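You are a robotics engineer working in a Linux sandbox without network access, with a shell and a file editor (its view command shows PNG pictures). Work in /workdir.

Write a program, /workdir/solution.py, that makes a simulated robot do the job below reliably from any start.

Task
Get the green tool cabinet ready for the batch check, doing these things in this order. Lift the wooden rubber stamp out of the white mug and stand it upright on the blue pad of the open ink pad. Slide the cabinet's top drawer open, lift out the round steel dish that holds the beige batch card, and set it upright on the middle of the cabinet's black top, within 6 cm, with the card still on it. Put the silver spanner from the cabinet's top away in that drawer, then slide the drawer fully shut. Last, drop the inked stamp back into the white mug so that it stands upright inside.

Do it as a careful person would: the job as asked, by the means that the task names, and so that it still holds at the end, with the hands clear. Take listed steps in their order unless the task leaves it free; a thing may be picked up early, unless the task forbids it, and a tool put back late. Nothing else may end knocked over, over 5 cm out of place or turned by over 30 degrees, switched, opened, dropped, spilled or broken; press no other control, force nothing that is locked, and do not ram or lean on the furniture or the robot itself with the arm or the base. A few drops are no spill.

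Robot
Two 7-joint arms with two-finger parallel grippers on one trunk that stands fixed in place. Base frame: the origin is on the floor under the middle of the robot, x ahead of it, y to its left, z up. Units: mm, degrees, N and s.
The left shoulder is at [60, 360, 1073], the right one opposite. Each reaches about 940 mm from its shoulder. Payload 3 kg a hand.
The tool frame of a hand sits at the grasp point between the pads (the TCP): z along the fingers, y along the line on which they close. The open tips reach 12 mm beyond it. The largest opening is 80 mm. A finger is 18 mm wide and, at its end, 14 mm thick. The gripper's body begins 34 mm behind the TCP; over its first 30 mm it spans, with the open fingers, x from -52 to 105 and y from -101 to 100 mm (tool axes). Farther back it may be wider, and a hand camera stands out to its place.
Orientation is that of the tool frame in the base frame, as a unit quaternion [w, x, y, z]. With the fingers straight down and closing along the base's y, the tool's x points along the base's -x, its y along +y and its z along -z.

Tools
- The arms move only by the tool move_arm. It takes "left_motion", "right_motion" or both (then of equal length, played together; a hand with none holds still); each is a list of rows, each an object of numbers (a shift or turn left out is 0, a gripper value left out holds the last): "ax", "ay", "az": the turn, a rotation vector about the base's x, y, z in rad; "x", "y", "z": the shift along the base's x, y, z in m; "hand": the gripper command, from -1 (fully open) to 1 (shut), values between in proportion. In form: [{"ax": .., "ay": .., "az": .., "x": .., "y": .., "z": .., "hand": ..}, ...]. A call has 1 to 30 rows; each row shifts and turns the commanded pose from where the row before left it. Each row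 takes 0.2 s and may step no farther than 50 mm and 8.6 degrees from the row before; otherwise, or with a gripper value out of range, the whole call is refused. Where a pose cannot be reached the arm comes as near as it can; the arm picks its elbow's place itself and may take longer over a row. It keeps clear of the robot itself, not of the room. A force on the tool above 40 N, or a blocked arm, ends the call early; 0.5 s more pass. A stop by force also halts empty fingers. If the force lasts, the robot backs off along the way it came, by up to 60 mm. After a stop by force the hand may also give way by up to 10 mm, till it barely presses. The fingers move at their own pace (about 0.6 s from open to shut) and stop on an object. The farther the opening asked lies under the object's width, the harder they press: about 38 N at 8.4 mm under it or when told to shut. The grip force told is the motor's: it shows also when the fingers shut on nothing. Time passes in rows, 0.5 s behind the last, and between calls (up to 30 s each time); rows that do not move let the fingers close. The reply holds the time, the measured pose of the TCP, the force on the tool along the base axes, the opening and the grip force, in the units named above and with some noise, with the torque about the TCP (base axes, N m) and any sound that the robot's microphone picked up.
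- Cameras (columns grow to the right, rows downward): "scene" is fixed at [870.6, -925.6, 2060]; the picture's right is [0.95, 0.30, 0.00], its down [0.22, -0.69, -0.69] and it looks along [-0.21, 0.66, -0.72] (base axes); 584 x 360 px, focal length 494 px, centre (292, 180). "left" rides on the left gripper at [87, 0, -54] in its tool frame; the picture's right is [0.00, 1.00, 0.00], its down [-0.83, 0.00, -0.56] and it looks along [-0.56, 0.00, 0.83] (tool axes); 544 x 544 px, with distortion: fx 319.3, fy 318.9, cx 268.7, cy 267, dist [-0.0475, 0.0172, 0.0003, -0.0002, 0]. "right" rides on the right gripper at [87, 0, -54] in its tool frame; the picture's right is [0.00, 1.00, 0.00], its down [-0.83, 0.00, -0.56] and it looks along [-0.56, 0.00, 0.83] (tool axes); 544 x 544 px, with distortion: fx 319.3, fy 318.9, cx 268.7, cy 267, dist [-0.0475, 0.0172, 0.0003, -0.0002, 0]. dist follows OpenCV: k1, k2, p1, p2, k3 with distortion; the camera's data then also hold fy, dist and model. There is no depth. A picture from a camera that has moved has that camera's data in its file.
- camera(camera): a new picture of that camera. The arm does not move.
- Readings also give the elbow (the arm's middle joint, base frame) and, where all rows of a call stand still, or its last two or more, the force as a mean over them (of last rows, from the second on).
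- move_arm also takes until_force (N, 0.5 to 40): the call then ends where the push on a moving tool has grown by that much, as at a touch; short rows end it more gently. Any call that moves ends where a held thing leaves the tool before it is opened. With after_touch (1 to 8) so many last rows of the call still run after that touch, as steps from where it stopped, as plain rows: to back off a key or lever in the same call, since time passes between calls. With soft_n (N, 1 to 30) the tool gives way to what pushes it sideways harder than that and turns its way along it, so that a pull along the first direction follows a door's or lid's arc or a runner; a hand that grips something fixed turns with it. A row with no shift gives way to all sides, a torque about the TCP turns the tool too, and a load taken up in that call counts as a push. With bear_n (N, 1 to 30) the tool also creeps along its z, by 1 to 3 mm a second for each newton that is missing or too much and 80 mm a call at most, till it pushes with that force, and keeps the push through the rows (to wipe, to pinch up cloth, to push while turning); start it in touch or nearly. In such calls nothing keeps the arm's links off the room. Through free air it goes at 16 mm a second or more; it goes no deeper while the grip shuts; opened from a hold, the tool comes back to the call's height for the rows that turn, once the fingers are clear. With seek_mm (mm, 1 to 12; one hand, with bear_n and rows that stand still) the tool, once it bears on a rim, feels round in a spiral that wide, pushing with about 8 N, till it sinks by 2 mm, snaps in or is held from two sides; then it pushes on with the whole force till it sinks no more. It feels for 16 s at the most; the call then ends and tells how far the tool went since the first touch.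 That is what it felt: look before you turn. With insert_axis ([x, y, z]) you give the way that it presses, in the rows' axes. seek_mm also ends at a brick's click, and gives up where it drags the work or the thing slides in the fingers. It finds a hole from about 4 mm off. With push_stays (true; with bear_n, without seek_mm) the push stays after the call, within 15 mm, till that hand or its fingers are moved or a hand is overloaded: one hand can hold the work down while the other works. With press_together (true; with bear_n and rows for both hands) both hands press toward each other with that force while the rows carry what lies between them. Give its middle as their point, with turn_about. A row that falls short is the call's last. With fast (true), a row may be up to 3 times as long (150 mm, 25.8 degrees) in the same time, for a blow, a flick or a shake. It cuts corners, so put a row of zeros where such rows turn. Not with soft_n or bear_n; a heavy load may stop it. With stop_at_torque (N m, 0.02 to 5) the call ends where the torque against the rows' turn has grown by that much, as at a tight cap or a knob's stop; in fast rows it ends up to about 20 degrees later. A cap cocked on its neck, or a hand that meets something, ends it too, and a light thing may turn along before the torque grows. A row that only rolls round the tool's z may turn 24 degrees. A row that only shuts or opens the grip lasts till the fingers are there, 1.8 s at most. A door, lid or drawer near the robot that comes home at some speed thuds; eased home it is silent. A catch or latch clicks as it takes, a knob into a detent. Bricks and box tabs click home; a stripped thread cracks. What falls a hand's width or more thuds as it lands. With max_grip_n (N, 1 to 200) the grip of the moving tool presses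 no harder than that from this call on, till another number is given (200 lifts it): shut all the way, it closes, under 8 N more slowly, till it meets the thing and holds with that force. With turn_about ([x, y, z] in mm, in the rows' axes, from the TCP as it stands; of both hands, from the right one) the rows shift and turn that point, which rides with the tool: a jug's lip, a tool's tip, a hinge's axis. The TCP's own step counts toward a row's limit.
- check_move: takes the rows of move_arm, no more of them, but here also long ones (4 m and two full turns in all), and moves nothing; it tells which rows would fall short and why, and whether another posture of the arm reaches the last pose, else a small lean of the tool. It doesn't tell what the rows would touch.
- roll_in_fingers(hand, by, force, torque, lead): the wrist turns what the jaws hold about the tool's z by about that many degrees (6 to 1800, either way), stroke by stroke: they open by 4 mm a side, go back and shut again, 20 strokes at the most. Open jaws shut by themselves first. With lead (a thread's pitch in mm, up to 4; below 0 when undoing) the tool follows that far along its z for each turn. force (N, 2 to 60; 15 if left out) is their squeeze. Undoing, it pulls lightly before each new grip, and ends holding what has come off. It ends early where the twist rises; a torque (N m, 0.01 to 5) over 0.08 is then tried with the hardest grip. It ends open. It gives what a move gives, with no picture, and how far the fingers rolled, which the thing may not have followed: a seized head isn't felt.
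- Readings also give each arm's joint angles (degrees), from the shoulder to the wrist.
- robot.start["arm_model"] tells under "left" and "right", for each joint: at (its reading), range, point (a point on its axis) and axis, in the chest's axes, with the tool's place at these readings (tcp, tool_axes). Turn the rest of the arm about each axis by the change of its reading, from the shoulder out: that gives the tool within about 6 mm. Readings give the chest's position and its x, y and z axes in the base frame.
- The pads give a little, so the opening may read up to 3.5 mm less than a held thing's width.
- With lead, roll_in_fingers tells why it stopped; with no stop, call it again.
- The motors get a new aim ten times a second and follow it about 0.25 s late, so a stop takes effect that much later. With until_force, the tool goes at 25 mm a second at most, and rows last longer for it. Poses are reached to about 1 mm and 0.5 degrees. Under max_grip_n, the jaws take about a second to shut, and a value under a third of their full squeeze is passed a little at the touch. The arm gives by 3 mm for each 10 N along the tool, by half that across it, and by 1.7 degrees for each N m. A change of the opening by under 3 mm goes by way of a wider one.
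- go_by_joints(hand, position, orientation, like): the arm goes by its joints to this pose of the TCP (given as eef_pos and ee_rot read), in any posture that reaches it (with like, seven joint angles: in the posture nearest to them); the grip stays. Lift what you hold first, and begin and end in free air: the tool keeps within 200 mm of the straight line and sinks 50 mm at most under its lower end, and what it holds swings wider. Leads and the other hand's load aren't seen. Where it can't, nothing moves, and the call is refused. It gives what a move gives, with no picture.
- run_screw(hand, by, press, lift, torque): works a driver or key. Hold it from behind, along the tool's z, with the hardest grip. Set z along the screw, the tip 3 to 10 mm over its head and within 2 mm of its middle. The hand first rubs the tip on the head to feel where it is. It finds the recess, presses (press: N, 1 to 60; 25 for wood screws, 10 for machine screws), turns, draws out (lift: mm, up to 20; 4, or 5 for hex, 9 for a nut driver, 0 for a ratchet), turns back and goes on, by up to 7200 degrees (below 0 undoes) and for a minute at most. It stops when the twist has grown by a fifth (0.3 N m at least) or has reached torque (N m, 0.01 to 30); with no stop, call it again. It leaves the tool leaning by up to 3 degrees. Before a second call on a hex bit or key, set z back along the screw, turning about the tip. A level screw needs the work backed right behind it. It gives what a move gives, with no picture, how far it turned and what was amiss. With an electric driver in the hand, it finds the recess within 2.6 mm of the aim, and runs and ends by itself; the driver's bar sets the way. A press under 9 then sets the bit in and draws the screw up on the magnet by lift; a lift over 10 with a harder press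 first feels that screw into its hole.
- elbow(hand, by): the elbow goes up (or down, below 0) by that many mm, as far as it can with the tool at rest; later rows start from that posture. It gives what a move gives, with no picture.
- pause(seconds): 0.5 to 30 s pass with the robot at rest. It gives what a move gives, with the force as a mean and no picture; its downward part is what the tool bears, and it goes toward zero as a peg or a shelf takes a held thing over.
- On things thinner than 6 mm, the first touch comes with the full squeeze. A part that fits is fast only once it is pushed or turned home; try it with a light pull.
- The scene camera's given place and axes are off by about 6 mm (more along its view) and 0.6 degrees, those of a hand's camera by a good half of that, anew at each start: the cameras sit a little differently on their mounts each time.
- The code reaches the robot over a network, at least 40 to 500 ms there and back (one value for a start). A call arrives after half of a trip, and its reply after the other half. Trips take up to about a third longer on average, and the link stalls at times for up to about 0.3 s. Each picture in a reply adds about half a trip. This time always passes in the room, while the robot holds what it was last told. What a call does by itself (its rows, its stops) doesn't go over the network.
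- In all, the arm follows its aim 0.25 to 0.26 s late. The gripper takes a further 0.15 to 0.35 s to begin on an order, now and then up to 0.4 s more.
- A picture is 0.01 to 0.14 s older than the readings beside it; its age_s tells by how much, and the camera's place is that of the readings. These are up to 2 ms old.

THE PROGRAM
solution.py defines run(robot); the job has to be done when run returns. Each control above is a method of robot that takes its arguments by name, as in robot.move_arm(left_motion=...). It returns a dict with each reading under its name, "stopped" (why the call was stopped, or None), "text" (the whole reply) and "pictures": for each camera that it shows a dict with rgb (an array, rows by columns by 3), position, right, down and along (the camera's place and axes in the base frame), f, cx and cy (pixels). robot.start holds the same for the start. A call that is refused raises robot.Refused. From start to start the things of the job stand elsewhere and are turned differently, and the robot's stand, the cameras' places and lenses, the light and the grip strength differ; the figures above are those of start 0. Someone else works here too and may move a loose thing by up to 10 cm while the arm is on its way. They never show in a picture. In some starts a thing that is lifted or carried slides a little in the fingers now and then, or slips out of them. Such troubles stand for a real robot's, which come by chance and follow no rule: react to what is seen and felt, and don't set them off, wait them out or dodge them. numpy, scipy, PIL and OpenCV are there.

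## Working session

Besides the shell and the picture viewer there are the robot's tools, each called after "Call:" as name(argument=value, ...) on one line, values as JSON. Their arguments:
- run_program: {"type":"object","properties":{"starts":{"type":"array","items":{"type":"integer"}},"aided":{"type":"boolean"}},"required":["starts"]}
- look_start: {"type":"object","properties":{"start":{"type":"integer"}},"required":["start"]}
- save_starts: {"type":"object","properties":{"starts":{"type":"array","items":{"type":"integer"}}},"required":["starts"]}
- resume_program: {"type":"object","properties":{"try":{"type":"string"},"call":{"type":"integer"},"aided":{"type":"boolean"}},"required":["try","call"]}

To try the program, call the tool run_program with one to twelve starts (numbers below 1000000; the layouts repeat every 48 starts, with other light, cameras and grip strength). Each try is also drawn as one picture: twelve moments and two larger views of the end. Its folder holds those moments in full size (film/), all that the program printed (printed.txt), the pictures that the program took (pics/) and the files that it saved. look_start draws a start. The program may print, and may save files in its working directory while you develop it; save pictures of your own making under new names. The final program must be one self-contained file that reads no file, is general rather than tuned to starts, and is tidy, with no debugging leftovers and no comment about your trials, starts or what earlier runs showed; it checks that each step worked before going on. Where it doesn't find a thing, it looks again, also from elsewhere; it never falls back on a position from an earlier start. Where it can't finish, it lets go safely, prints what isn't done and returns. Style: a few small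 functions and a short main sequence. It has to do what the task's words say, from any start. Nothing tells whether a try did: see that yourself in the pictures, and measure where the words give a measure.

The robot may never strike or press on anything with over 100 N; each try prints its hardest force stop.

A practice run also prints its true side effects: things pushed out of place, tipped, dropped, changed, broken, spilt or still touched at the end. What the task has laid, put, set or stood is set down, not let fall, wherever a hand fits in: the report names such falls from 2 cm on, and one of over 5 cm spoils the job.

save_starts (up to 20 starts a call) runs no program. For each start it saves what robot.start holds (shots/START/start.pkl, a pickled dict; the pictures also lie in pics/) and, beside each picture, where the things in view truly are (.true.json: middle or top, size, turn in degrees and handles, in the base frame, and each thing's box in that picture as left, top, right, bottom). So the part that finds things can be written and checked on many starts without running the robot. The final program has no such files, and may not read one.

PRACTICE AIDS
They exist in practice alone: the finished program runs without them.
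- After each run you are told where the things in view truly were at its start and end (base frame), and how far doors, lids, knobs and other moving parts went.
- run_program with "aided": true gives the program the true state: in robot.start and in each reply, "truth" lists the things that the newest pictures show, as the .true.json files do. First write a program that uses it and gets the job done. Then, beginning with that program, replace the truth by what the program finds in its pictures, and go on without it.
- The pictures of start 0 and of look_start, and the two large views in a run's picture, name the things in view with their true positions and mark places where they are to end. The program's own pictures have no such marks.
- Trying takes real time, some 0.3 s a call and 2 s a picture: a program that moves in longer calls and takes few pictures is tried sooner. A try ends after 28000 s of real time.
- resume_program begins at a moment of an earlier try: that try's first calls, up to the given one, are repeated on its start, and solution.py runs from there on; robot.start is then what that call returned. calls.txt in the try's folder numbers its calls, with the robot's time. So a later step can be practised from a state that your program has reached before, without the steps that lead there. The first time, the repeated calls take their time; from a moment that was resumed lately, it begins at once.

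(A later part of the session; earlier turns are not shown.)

```bash
cd /workdir && wc -l src/* && cat dev/final.sh dev/build.sh
```

```text
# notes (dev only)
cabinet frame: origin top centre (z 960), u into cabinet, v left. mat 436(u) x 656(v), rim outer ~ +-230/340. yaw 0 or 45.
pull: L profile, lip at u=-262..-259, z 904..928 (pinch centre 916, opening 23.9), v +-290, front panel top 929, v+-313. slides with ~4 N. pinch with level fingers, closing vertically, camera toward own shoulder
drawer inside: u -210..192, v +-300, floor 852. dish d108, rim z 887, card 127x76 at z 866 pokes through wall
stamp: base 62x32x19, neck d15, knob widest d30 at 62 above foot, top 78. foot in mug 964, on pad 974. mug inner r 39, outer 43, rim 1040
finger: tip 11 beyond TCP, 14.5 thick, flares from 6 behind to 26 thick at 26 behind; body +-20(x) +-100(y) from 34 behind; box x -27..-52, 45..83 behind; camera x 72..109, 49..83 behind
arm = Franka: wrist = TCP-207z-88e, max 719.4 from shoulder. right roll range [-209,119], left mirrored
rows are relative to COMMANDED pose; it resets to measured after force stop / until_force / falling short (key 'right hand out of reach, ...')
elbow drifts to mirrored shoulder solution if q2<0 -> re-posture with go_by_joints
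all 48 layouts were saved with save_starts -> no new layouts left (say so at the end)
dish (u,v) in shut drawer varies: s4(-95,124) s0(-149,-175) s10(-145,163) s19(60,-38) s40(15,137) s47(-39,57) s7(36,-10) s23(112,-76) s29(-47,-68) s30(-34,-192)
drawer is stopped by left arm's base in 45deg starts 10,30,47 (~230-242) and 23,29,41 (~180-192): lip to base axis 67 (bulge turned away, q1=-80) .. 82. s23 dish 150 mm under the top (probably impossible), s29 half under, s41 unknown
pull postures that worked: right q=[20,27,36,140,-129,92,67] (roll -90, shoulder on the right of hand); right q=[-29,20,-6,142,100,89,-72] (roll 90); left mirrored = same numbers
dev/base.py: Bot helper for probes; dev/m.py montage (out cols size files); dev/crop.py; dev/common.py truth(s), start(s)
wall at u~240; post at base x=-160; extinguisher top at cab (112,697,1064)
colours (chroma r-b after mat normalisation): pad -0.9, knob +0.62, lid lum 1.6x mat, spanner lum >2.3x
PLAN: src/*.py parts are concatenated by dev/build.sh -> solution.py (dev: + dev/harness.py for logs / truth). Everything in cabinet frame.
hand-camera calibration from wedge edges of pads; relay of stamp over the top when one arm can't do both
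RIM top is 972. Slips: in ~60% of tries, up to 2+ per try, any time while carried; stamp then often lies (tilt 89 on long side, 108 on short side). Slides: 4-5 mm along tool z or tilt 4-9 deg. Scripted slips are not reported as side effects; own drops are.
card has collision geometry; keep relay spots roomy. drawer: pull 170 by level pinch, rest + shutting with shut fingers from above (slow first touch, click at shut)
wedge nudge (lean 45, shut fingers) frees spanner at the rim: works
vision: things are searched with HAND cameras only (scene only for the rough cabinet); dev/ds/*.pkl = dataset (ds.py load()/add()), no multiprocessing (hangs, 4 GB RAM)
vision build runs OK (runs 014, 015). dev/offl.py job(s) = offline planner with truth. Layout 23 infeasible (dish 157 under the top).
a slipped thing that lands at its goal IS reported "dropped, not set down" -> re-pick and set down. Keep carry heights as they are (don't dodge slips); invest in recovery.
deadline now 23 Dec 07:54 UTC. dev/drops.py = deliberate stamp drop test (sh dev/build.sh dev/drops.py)
  109 src/a_head.py
  388 src/b_eyes.py
  189 src/c_arm.py
  334 src/d_plan.py
  330 src/e_job.py
 1350 total
cd /workdir; cat src/a_head.py src/b_eyes.py src/c_arm.py src/d_plan.py src/e_job.py | grep -v '^ *log(' | python3 -c "
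import sys,re; print(re.sub(r'\n{4,}','\n\n\n',sys.stdin.read()).rstrip())" > solution.py; python3 -c "import solution"; wc solution.py; grep -n "log(" solution.py | grep -v np.log
cd /workdir; cat src/a_head.py src/b_eyes.py src/c_arm.py src/d_plan.py src/e_job.py dev/harness.py $1 > solution.py; python3 -c "import solution"
```

```bash
cd /workdir && cat src/a_head* src/b_eyes*
```

```text
"""Get the tool cabinet ready for the batch check.

Lengths are in mm, angles in degrees.  Poses are 4 x 4 matrices in the cabinet's frame: the origin
is on the floor under the middle of the top, x points to the wall, y to the left and z up.  A
thing's own origin is the middle of its foot.
"""
from collections import namedtuple
from itertools import islice, product

import cv2
import numpy as np
from scipy.optimize import minimize
from scipy.spatial.transform import Rotation

# The cabinet
TOP, RIM, RAIL, FLOOR = 960, 972, 931, 852      # heights: mat, its rim, the top's underside, drawer floor
MAT = np.array([220, 330])                      # half sizes of the black mat
FACE, WALL = -230, 238                          # x of the cabinet's front and of the wall behind it
LIP, PULL, PULL_TOP = -262, 916, 928            # the pull: x of its lip when shut, its middle and top height
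INSIDE_FRONT, INSIDE_SIDE = -210, 300
AJAR, TRAVEL = 170, 365                         # how far the drawer is drawn by its pull, and in all

# The things
KNOB, MUG_FLOOR, MUG_HEIGHT, PAD_HEIGHT, CARD_HEIGHT = 62, 4, 80, 14, 14


class Failed(Exception):
    """A step that can't be finished."""


# ------------------------------------------------------------------------------------- geometry

def at(x=0, y=0, z=0, yaw=0):
    pose = turn("z", yaw)
    pose[:3, 3] = x, y, z
    return pose


def turn(axis, angle):
    pose = np.eye(4)
    pose[:3, :3] = Rotation.from_euler(axis, angle, degrees=True).as_matrix()
    return pose


def hand_down(azimuth=0, lean=0, roll=0):
    """Fingers down, leaning toward the azimuth; at roll 0 the camera is on the low, near side."""
    return turn("z", azimuth) @ turn("y", 180 - lean) @ turn("z", roll)


def shifted(poses, by):
    poses = np.array(poses)
    poses[..., :3, 3] += by
    return poses


def raised(pose, height):
    return shifted(pose, [0, 0, height - pose[2, 3]])


def placed(poses, points):
    """Points given in the frame of each pose, in the outer frame."""
    return np.asarray(points, float) @ np.swapaxes(poses[..., :3, :3], -1, -2) + poses[..., None, :3, 3]


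def yaw_of(pose):
    return np.degrees(np.arctan2(pose[1, 0], pose[0, 0]))


def gap(a, b):
    return np.linalg.norm(a[:3, 3] - b[:3, 3])


def change(a, b):
    """How far apart two poses of a small thing are, its turn included."""
    return gap(a, b) + 25 * np.linalg.norm(a[:3, :3] - b[:3, :3])


def unit(v):
    return v / np.linalg.norm(v, axis=-1, keepdims=True)


def grid(*axes):
    return np.array(list(product(*axes)), float)


def ring(radius, z=0, count=16):
    a = np.arange(count) * 2 * np.pi / count
    return np.c_[radius * np.cos(a), radius * np.sin(a), np.full(count, z)]


def box(x0, x1, y0, y1, z0, z1):
    return (x0 + x1) / 2, (y0 + y1) / 2, (z0 + z1) / 2, (x1 - x0) / 2, (y1 - y0) / 2, (z1 - z0) / 2, 0


def cylinder(centre, radius, z0, z1):
    return centre[0], centre[1], (z0 + z1) / 2, 0, 0, (z1 - z0) / 2, radius


def clearance(points, solids):
    """Distance of each set of points (..., n, 3) from the nearest solid; below 0 inside one."""
    x, y, z = np.ascontiguousarray(np.moveaxis(points, -1, 0), np.float32)
    least = np.full(points.shape[:-2], np.inf)
    for cx, cy, cz, hx, hy, hz, radius in np.array(solids, np.float32):
        dx, dy, dz = abs(x - cx) - hx, abs(y - cy) - hy, abs(z - cz) - hz
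        side = np.sqrt(dx.clip(0) ** 2 + dy.clip(0) ** 2) + np.maximum(dx, dy).clip(None, 0) - radius
        distance = np.sqrt(side.clip(0) ** 2 + dz.clip(0) ** 2) + np.maximum(side, dz).clip(None, 0)
        least = np.minimum(least, distance.min(-1))
    return least



# --------------------------------------------------------------------------------------- seeing
# A shape is a table of points on a thing's edges: x, y, z, the outward normal, the colour on the
# inner side, and whether the point counts only while it lies on the silhouette.

DARK, BRIGHT, GREY, BLUE, WOOD, CARD = range(6)
FINGER_TIPS = 0.22                              # the slope of the ray under which the fingers hide a hand's view


def colour_maps(rgb, mat):
    """How much each pixel is of each colour, judged against the colour of the black mat."""
    def above(value, limit, blur):
        return ((value - limit) / blur + 0.5).clip(0, 1)

    r, g, b = np.moveaxis(np.log((rgb + 4) / (mat + 4)), -1, 0)
    light, green = np.exp((r + g + b) / 3), above(g - (r + b) / 2, 0.15, 0.14)
    wood = above(r - g, 0.18, 0.1) * above(r - b, 0.4, 0.24)
    card = above(r - b, 0.17, 0.14) * above(light, 2, 1) * (1 - wood) * (1 - green)
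    plain = 1 - np.max([green, above(b - r, 0.2, 0.2), wood], 0)
    return np.float32([plain * above(-light, -1.9, 1), plain * (1 - card) * above(light, 2, 1.4),
                       plain * above(-abs(light - 1.8), -0.6, 0.4), above(b - r, 0.55, 0.5) * (1 - green),
                       wood * above(g - r, -0.72, 0.1), card])


def edge(points, normals, colour, smooth=0, apart=0):
    points, normals = np.broadcast_arrays(np.array(points, float), unit(np.array(normals, float)))
    return np.c_[points, normals, np.tile([colour, smooth, apart], (len(points), 1))]


def rectangle(half_x, half_y, z, colour, step):
    xs, ys = (np.linspace(-half, half, 4 * round(half / step) + 1)[1::2] for half in (half_x, half_y))
    return np.vstack([edge(grid(xs, [s * half_y], [z]), [0, s, 0], colour) for s in (-1, 1)]
                     + [edge(grid([s * half_x], ys, [z]), [s, 0, 0], colour) for s in (-1, 1)])


def circle(radius, z, colour, count, outward=1, x=0):
    return edge(ring(radius, z, count) + [x, 0, 0], ring(outward, 0, count), colour)


def turned(profile, colour, count):
    """A surface turned on a lathe, through points (radius, height) from the bottom up."""
    slopes = np.gradient(np.array(profile, float), axis=0)
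    return np.vstack([edge(ring(radius, z, count), ring(up, -out, count), colour, 1)
                      for (radius, z), (out, up) in zip(profile, slopes)])


def block(half, z, colour):
    """The twelve rounded edges of a block."""
    edges = []
    for axis, a, b, angle in product(range(3), (-1, 1), (-1, 1), np.radians([15, 45, 75])):
        normal, (long, wide, high) = np.array([0, a * np.cos(angle), b * np.sin(angle)]), np.roll(half, -axis)
        points = grid(np.linspace(-long, long, round(long / 3) + 1)[1:-1], [a * (wide - 2)], [b * (high - 2)])
        edges.append(edge(np.roll(points + 2 * normal, axis, 1) + [0, 0, z], np.roll(normal, axis), colour, 1))
    return np.vstack(edges)


MOUTH = circle(40.8, 79, BRIGHT, 54)


def mug_shape():
    handle = []
    for angle in np.radians(range(-60, 61, 15)):
        out = np.array([np.cos(angle), 0, np.sin(angle)])
        normals = ring(1, count=12)[:, :2] @ [out, [0, 1, 0]]
        handle.append(edge([45, 0, 48] + out * [28, 0, 24] + normals * [3, 6.5, 3], normals, BRIGHT, 1))
    wall = turned([(35, 0), (39, 1), (41.5, 4), (42.5, 10), (42.5, 25), (42.5, 40), (42.5, 55)], BRIGHT, 36)
    return np.vstack([MOUTH, wall, *handle])


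def spanner_shape():
    shaft = [edge([[x, s * (7.6 + x / 70), 3.5] for x in range(-54, 55, 9)], [0, s, 0], BRIGHT) for s in (-1, 1)]
    return np.vstack([*shaft, circle(15.5, 3, BRIGHT, 12, x=73)[[2, 3, 4, 8, 9, 10]], edge([[68, 0, 3]], [1, 0, 0], BRIGHT),
                      circle(11.5, 7, BRIGHT, 10, x=-76)[2:9], circle(6.5, 8, BRIGHT, 4, -1, x=-76)])


def edgewise_shape():
    """The spanner standing on its edge."""
    normals = ring(1, count=24)[1::2, [2, 0, 1]]
    section = 2 * normals + [0, 0, 4.5] * np.sign(normals)
    return np.vstack([edge(section + [x, 0, 13], normals, BRIGHT, 1) for x in range(-81, 82, 9)])


def dish_shape():
    card = rectangle(63.7, 38.3, CARD_HEIGHT, CARD, 6)
    return np.vstack([card[np.hypot(card[:, 0], card[:, 1]) > 54], circle(55.3, 35, DARK, 36, -1)])


BASE = np.array([30, 14.6, 8.1])                # half sizes of the stamp's block
STAMP_HANDLE = [(7.3, 17), (7, 26), (6.4, 35), (10, 45), (14.2, 54), (15.7, 61), (14.2, 67), (10.5, 71.5), (6, 74), (1, 75)]
STAMP_PARTS = [np.vstack([grid(*[(-half, half) for half in BASE - 3 + extra]) for extra in 3 * np.eye(3)]) + [0, 0, 9.5],
               *[np.vstack([ring(*point) for point in part]) for part in (STAMP_HANDLE[:3], STAMP_HANDLE[2:])]]


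def stamp_shape():
    return np.vstack([block(BASE, 9.5, WOOD), turned(STAMP_HANDLE[1:], WOOD, 18)])


def pad_shape():
    return np.vstack([rectangle(50.5, 31.5, 0, BLUE, 8), *[edge(grid(range(-36, 37, 18), [0], [-4]), [0, -1, 0], GREY, apart=y) for y in (58, 82)]])


def rim_shape(eye):
    """Where the mat ends, seen from a point: the near parts of the rim hide a strip of it."""
    shape = rectangle(*MAT, TOP, DARK, 25)
    shape[((eye - shape[:, :3]) * shape[:, 3:6]).sum(1) > 0, 2] = RIM - 3
    return shape


# For each thing: its shape; a colour that shows within some mm of its axis at some height; the step
# between the turns tried; the least match; and the ways it can rest.
Looks = namedtuple("Looks", "shape colour spread height step least rests")
LOOKS = {"dish": Looks(dish_shape(), CARD, 42, CARD_HEIGHT, 10, 0.3, [at()]),
         "mug": Looks(mug_shape(), BRIGHT, 24, 45, 20, 0.35, [at()]),
         "pad": Looks(pad_shape(), BLUE, 30, 0, 10, 0.35, [at(z=PAD_HEIGHT)]),
         "spanner": Looks(spanner_shape(), BRIGHT, 0, 4, 6, 0.48, [at()]),
         "stamp": Looks(stamp_shape(), WOOD, 0, KNOB, 15, 0.5,
                        [at(), at(z=16) @ turn("x", 89), at(z=35.4) @ turn("y", 108)])}
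EDGEWISE = LOOKS["spanner"]._replace(shape=edgewise_shape(), height=13)
FINGER_EDGES = np.vstack([edge([*grid([7.7], [s * 49.8], range(-1, 12, 2)), *grid(range(-7, 6, 2), [s * 49], [-4.5])],
                               [0, s, 0], DARK) for s in (-1, 1)])


def climb(score, pose, steps, pivot=0):
    """The best pose near a given one, and its score.  The steps say what may change: shifts along x and y,
    a turn about z, a shift along z, turns about x and y; the turns are about a point on the pose's z axis."""
    centre = (pose @ [0, 0, pivot, 1])[:3]

    def changed(by):
        by, spin = np.r_[by, np.zeros(6 - len(by))], np.eye(4)
        spin[:3, :3] = Rotation.from_rotvec(np.radians(by[[4, 5, 2]])).as_matrix()
        return shifted(spin @ shifted(pose, -centre), centre + by[[0, 1, 3]])

    simplex = np.vstack([np.zeros(len(steps)), np.diag(steps)])
    found = minimize(lambda by: -score(changed(by)[None])[0], simplex[0], method="Nelder-Mead",
                     options=dict(initial_simplex=simplex, xatol=0.1, fatol=1e-3, maxfev=80 * len(steps)))
    return changed(found.x), -found.fun


def camera_pose(picture):
    return np.vstack([np.column_stack([picture[key] for key in ("right", "down", "along", "position")]), [0, 0, 0, 1]])


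class View:
    """A picture freed of distortion and sorted into colours, and the pose of its camera."""

    def __init__(self, picture, pose):
        self.pose = pose
        self.lens = np.array([[picture["f"], 0, picture["cx"]], [0, picture.get("fy", picture["f"]), picture["cy"]], [0, 0, 1]])
        self.rgb = cv2.GaussianBlur(np.float32(cv2.undistort(picture["rgb"], self.lens, picture.get("dist"))), (0, 0), 0.6)
        rows, columns = np.indices(self.rgb.shape[:2])
        self.rays = np.float32(np.dstack([columns, rows, np.ones_like(rows)]) @ np.linalg.inv(self.lens).T)
        self.clear = self.rays[..., 1] < (FINGER_TIPS if "dist" in picture else 1)

    def balance(self, where=True):
        """Take the darker of the colourless pixels in some part of the picture for the mat's black."""
        logs = np.log(self.rgb + 4)
        grey = (np.ptp(logs, axis=2) < 0.35) & (logs[..., 1] - logs[..., 0] < 0.1)
        grey &= where if (grey & where).sum() > 3000 else True
        grey &= logs.mean(2) < np.percentile(logs.mean(2)[grey], 10) + 0.5
        self.maps = colour_maps(self.rgb, np.median(self.rgb[grey], 0))

    def ground(self, height):
        """For each pixel, x and y of what it shows if that lies at this height."""
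        rays = np.moveaxis(self.rays @ self.pose[:3, :3].T, -1, 0)
        return self.pose[:2, 3, None, None] + rays[:2] * (height - self.pose[2, 3]) / rays[2].clip(None, -1e-3)

    def share(self, points):
        """The share of the points that lie in the clear part of the picture."""
        x, y, depth = placed(np.linalg.inv(self.pose), points).T
        return np.mean((abs(x) < 0.84 * depth) & (y > -0.84 * depth) & (y < FINGER_TIPS * depth))

    def cover(self, pose, *parts):
        """The pixels that some convex parts of a thing take up."""
        canvas = np.zeros(self.clear.shape, np.uint8)
        for points in parts:
            seen = placed(np.linalg.inv(self.pose) @ pose, points) @ self.lens.T
            cv2.fillConvexPoly(canvas, cv2.convexHull(np.int32(8 * seen[:, :2] / seen[:, 2:].clip(20))), 1, shift=3)
        return canvas.view(bool)

    def stamp_matcher(self, near, visible):
        """A function that tells for poses of the stamp how well its silhouette fills the wood in the picture;
        covering white, which may be its label, costs less than covering anything else."""
        wood = self.maps[WOOD] * visible
        label = cv2.morphologyEx(self.maps[[WOOD, BRIGHT, CARD]].max(0), cv2.MORPH_CLOSE, np.ones((5, 5))) * visible - wood
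        total = wood[self.cover(near, grid((-60, 60), (-60, 60), (-25, 100)))].sum() + 30
        gain = 2 * wood - visible + 0.7 * label
        return lambda poses: np.array([gain[self.cover(pose, *STAMP_PARTS)].sum() / total for pose in poses])

    def matcher(self, shape, width, near, visible):
        """A function that tells for many poses how well the shape's edges lie on those in the picture."""
        pixel = max(np.linalg.norm(near - self.pose[:3, 3]), 60) / self.lens[0, 0]
        width, height = max(width, 1.1 * pixel), len(self.clear)
        colours, layer = np.unique(shape[:, 6].astype(int), return_inverse=True)
        sheet = np.float32(np.vstack([np.where(visible, cv2.GaussianBlur(self.maps[colour], (0, 0), width / pixel), np.nan)
                                      for colour in colours]))
        points, normals, smooth = np.float32(shape[:, :3]), np.float32(shape[:, 3:6]), np.float32(shape[:, 7])
        probes = np.float32(np.c_[np.vstack([points + s * (width + shape[:, 8:]) * normals for s in (-1, 1)]), np.ones(2 * len(shape))])

        def match(poses):
            seen = np.linalg.inv(self.pose) @ poses
            u, v, depth = np.moveaxis(np.float32(self.lens @ seen[:, :3]) @ probes.T, 1, 0)
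            u, v = u / depth.clip(1), v / depth.clip(1)
            u[(v < 0) | (v > height - 1)] = -9
            values = cv2.remap(sheet, u, v + np.float32(np.tile(layer * height, 2)), cv2.INTER_LINEAR, borderValue=np.nan)
            contrast = np.nan_to_num(values[:, :len(shape)] - values[:, len(shape):])
            eye = np.float32(np.linalg.inv(seen)[:, :3, 3])
            facing = (eye @ normals.T - (points * normals).sum(1)) / np.linalg.norm(eye - points.mean(0), axis=1)[:, None]
            weights = np.exp(-smooth * (facing / 0.22) ** 2)
            return (weights * contrast).sum(1) / weights.sum(1) / 0.68
        return lambda poses: np.concatenate([match(poses[first:first + 500]) for first in range(0, len(poses), 500)])

    def search(self, looks, rest, visible, region, hint):
        """The best pose, with its match, of a thing that rests in a given way somewhere in a region."""
        key = (rest @ [0, 0, looks.height, 1])[:3]
        x, y = self.ground(key[2])
        hits = visible & region(x, y) & (self.maps[looks.colour] > 0.5)
        if hits.sum() < 20:
            return None, 0
        around = grid(*[range(-looks.spread, looks.spread + 1, 6)] * 2) @ [1, 1j]
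        spots = np.unique(np.unique(6 * np.round((x[hits] + 1j * y[hits]) / 6))[:, None] + around[abs(around) <= looks.spread])
        turns = np.array([at(yaw=yaw) @ shifted(rest, -key * [1, 1, 0]) for yaw in range(0, 360, looks.step)])
        spots = np.c_[spots.real, spots.imag, np.zeros(len(spots))]
        rough = self.matcher(looks.shape, 4, np.median(spots, 0) + [0, 0, key[2]], visible)
        scores = np.array([rough(shifted(np.tile(pose, (len(spots), 1, 1)), spots)) for pose in turns])
        best = scores.max(1)
        peaks = np.argsort(-best * (best >= np.maximum(np.roll(best, 1), np.roll(best, -1))))[:3]
        seeds = [shifted(turns[i], spots[scores[i].argmax()]) for i in peaks]
        seeds += [hint] if hint is not None and np.allclose(hint[2], rest[2], atol=0.5) else []
        fine = self.matcher(looks.shape, 1.3, seeds[0][:3, 3], visible)
        fits = [climb(fine, climb(rough, seed, [3, 3, 5], looks.height)[0], [1.5, 1.5, 2], looks.height) for seed in seeds]
        if looks.colour == WOOD:
            fits = [(pose, self.stamp_matcher(pose, visible)([pose])[0]) for pose, _ in fits]
        return max(((pose, (score + likeness(pose, hint)) * region(*(pose @ [0, 0, looks.height, 1])[:2]))
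                    for pose, score in fits), key=lambda fit: fit[1])

    def search_stamp(self, wood, support):
        """The best pose, with its match, of a stamp that rests anyhow, its lowest point at about some height."""
        x, y = (np.median(values[wood]) for values in self.ground(support + 25))
        seeds = np.array([at(x, y, support + 25, yaw) @ turn(axis, tilt) @ at(z=-30)
                          for yaw, axis, tilt in product(range(0, 360, 30), "xy", (15, 50, 80, 105))])
        match = self.stamp_matcher(at(x, y, support - 10), self.clear)

        def score_of(poses):
            return match(poses) - ((placed(poses, np.vstack(STAMP_PARTS))[..., 2].min(1) - support) / 45) ** 2

        fits = [climb(score_of, seeds[i], [4, 4, 12, 4, 12, 12], 30) for i in np.argsort(-match(seeds))[:4]]
        return climb(score_of, max(fits, key=lambda fit: fit[1])[0], [2, 2, 5, 2, 5, 5], 30)


def likeness(pose, hint):
    """The credit that a fit gets for agreeing with where the thing was last."""
    return 0 if hint is None else 0.04 * (gap(pose, hint) < 15) + 0.02 * (gap(pose, hint) < 110) * (pose * hint)[:3, :3].sum()


def camera_mount(start, hand):
    """How a hand's camera really sits, told by where its picture shows the open fingers."""
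    picture = start["pictures"][hand]
    view, tool = View(picture, np.eye(4)), np.linalg.inv(camera_pose(picture)) @ tool_pose(start, hand)
    view.maps = -np.log(view.rgb.mean(2) + 4)[None]
    match = view.matcher(FINGER_EDGES, 0.7, tool[:3, 3], True)
    shifts = np.array([at(*by) for by in grid(range(-9, 10), range(-9, 10), range(-14, 15, 2))])
    shift = shifts[match(shifts @ tool).argmax()]
    return np.linalg.inv(climb(lambda poses: match(poses @ tool), shift, [0.5, 0.5, 0.3, 1])[0])


def fit_cabinet(views, pose, widths):
    for width in widths:
        matches = [view.matcher(rim_shape((np.linalg.inv(pose) @ view.pose)[:3, 3]), width, pose[:3, 3] + [0, 0, TOP], view.clear)
                   for view in views]
        pose, score = climb(lambda poses: sum(match(poses) for match in matches), pose, [width, width, width / 5])
    return pose, score


class Eyes:
    """Finds the cabinet, and with the hands' cameras the things on and in it."""

    def __init__(self, robot, room):
        self.robot, self.room = robot, room
        self.mounts = {"scene": np.eye(4), **{hand: camera_mount(robot.start, hand) for hand in ("left", "right")}}
        views = [self.base_view(camera, picture) for camera, picture in robot.start["pictures"].items()]
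        poses = np.array([at(x, y, 0, yaw) for x, y, yaw in grid(range(450, 1101, 25), range(-700, 701, 25), range(-75, 76, 5))])
        scores = sum(view.matcher(rectangle(*MAT, TOP + 6, DARK, 60), 20, [800, 0, TOP], view.clear)(poses) for view in views)
        self.cabinet = fit_cabinet(views, poses[scores.argmax()], (20, 10))[0]

    def base_view(self, camera, picture):
        view = View(picture, camera_pose(picture) @ self.mounts[camera])
        view.balance()
        return view

    def picture(self, hand):
        return self.robot.camera(camera=hand)["pictures"][hand]

    def align(self, hand):
        """Fit the cabinet closely to a hand's view of its top; False if that shows too little of it."""
        pose, score = fit_cabinet([self.base_view(hand, self.picture(hand))], self.cabinet, (15, 5, 2))
        if score > 0.5:
            self.cabinet = pose
        return score > 0.5

    def view(self, hand):
        picture = self.picture(hand)
        view = View(picture, np.linalg.inv(self.cabinet) @ camera_pose(picture) @ self.mounts[hand])
        view.balance(on_mat(*view.ground(TOP)) & view.clear)
        return view

    def places(self, view, name, things):
        """Where to search for a thing: how it may rest, what of the picture shows that, the region, a weight."""
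        out, visible = self.room.drawer, view.clear.copy()
        if name != "stamp":
            visible &= cv2.dilate(view.maps[WOOD], np.ones((9, 9))) < 0.5
            for other in {"dish", "mug"} & set(things) - {name}:
                visible &= ~view.cover(things[other], LOOKS[other].shape[:, :3])
        elif "mug" in things:
            mouth = view.cover(things["mug"], ring(41, MUG_HEIGHT))
            yield at(z=TOP + MUG_FLOOR), visible & mouth, over(things["mug"], 15, 15), 1.15
            visible &= ~mouth
        for rest in LOOKS[name].rests:
            if name == "stamp" and "pad" in things:
                yield shifted(rest, [0, 0, TOP + PAD_HEIGHT]), visible, over(things["pad"], 58, 40), 1
                yield shifted(rest, [0, 0, TOP]), visible, lambda x, y: on_mat(x, y) & ~over(things["pad"], 68, 50)(x, y), 1
            else:
                yield shifted(rest, [0, 0, TOP]), visible, on_mat, 1
        if out > 50 and name in ("dish", "spanner"):
            x, y = view.ground(PULL_TOP)
            opening = (x > INSIDE_FRONT - out) & (abs(y) < INSIDE_SIDE) & (np.maximum(x, view.ground(RIM)[0]) < FACE)
            yield at(z=FLOOR), visible & opening, lambda x, y: abs(y) < INSIDE_SIDE, 1

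    def odd_rests(self, view):
        """Fits, with their weights, of a stamp that leans on something or is caught on the mug."""
        wood = (view.maps[WOOD] > 0.5) & view.clear & over(at(), *MAT + 25)(*view.ground(TOP + 25))
        mug = self.room.things.get("mug", at(2000))
        if (wood & ~view.cover(mug, ring(44, MUG_HEIGHT))).sum() < 0.25 * wood.sum() + 100:
            return []
        fits = [view.search_stamp(wood, support) for support in (TOP, TOP + MUG_HEIGHT - 30, TOP + MUG_HEIGHT)]
        return [(pose, score, 0.95 - gap(pose, view.pose) / 5000) for pose, score in fits
                if pose is fits[0][0] or gap(pose, mug @ at(z=70)) < 65]

    def survey(self, view, *wanted, **held):
        """Note the poses of the wanted things, and of any other that has moved; returns the names of those seen."""
        things, seen = self.room.things, set()
        for name in (name for name in LOOKS if name not in held):
            guises = [(LOOKS[name], 1)] + [(EDGEWISE, 0.7)] * (name == "spanner" and name in wanted)
            fits = [(*view.search(looks, *place, things.get(name)), weight * trust)
                    for *place, weight in self.places(view, name, {**things, **held}) for looks, trust in guises]
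            if name == "stamp" and name in wanted and max(score * weight for _, score, weight in fits) < 0.9:
                fits += self.odd_rests(view)
            pose, score, weight = max(fits, key=lambda fit: fit[1] * fit[2])
            if name == "stamp" and score > 0 and np.isclose(pose[2, 3], TOP + MUG_FLOOR):
                pose = at(*pose[:3, 3])                 # only the round knob shows in the mug
            score *= score > 0 and weight * view.share(placed(pose, LOOKS[name].shape[:, :3])) ** 2
            log("   see", name, round(score, 2), pose, name in wanted)
            if score > LOOKS[name].least + 0.1 * (name not in wanted):
                seen.add(name)
                if name in wanted or name not in things or gap(pose, things[name]) > 12:
                    things[name] = pose
        return seen

    def stamp_in_hand(self, view, expected):
        """The pose of the held stamp, which may have turned or tilted in the fingers."""
        match, knob = view.stamp_matcher(expected, np.ones_like(view.clear)), expected @ [0, 0, KNOB, 1]

        def score_of(poses):
            moved, tilted = (poses @ [0, 0, KNOB, 1] - knob) / 60, poses[:, :, 2] - expected[:, 2]
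            return match(poses) - (moved ** 2 + 0.6 * tilted ** 2).sum(1) + 0.015 * (poses[:, :, 0] @ expected[:, 0] - 1)

        seeds = [climb(score_of, expected @ at(yaw=yaw), [2, 2, 15, 2, 8, 8], KNOB) for yaw in (0, -45, 45, 90)]
        pose, score = climb(score_of, max(seeds, key=lambda seed: seed[1])[0], [1, 1, 4, 1, 2, 2], KNOB)
        log('   held', round(score, 2), pose)
        return pose if score > 0.5 else expected

    def fit_mouth(self, view, stamp):
        """If the stamp is held over the mug, tell the mug's place more closely by its rim."""
        mug = self.room.things["mug"]
        if gap(stamp, mug @ at(z=MUG_HEIGHT)) < 55:
            visible = view.clear & (cv2.dilate(view.maps[WOOD], np.ones((9, 9))) < 0.5) & ~view.cover(stamp, *STAMP_PARTS)
            pose, score = climb(view.matcher(MOUTH, 1.3, stamp[:3, 3], visible), mug, [1.5, 1.5])
            if score > 0.35 and gap(pose, mug) < 6:
                self.room.things["mug"] = pose


def over(pose, half_x, half_y):
    """A test for whether points lie over a rectangle."""
    (a, b, _, x0), (c, d, _, y0) = pose[:2]
    return lambda x, y: (abs(a * (x - x0) + c * (y - y0)) < half_x) & (abs(b * (x - x0) + d * (y - y0)) < half_y)


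on_mat = over(at(), *MAT)
```

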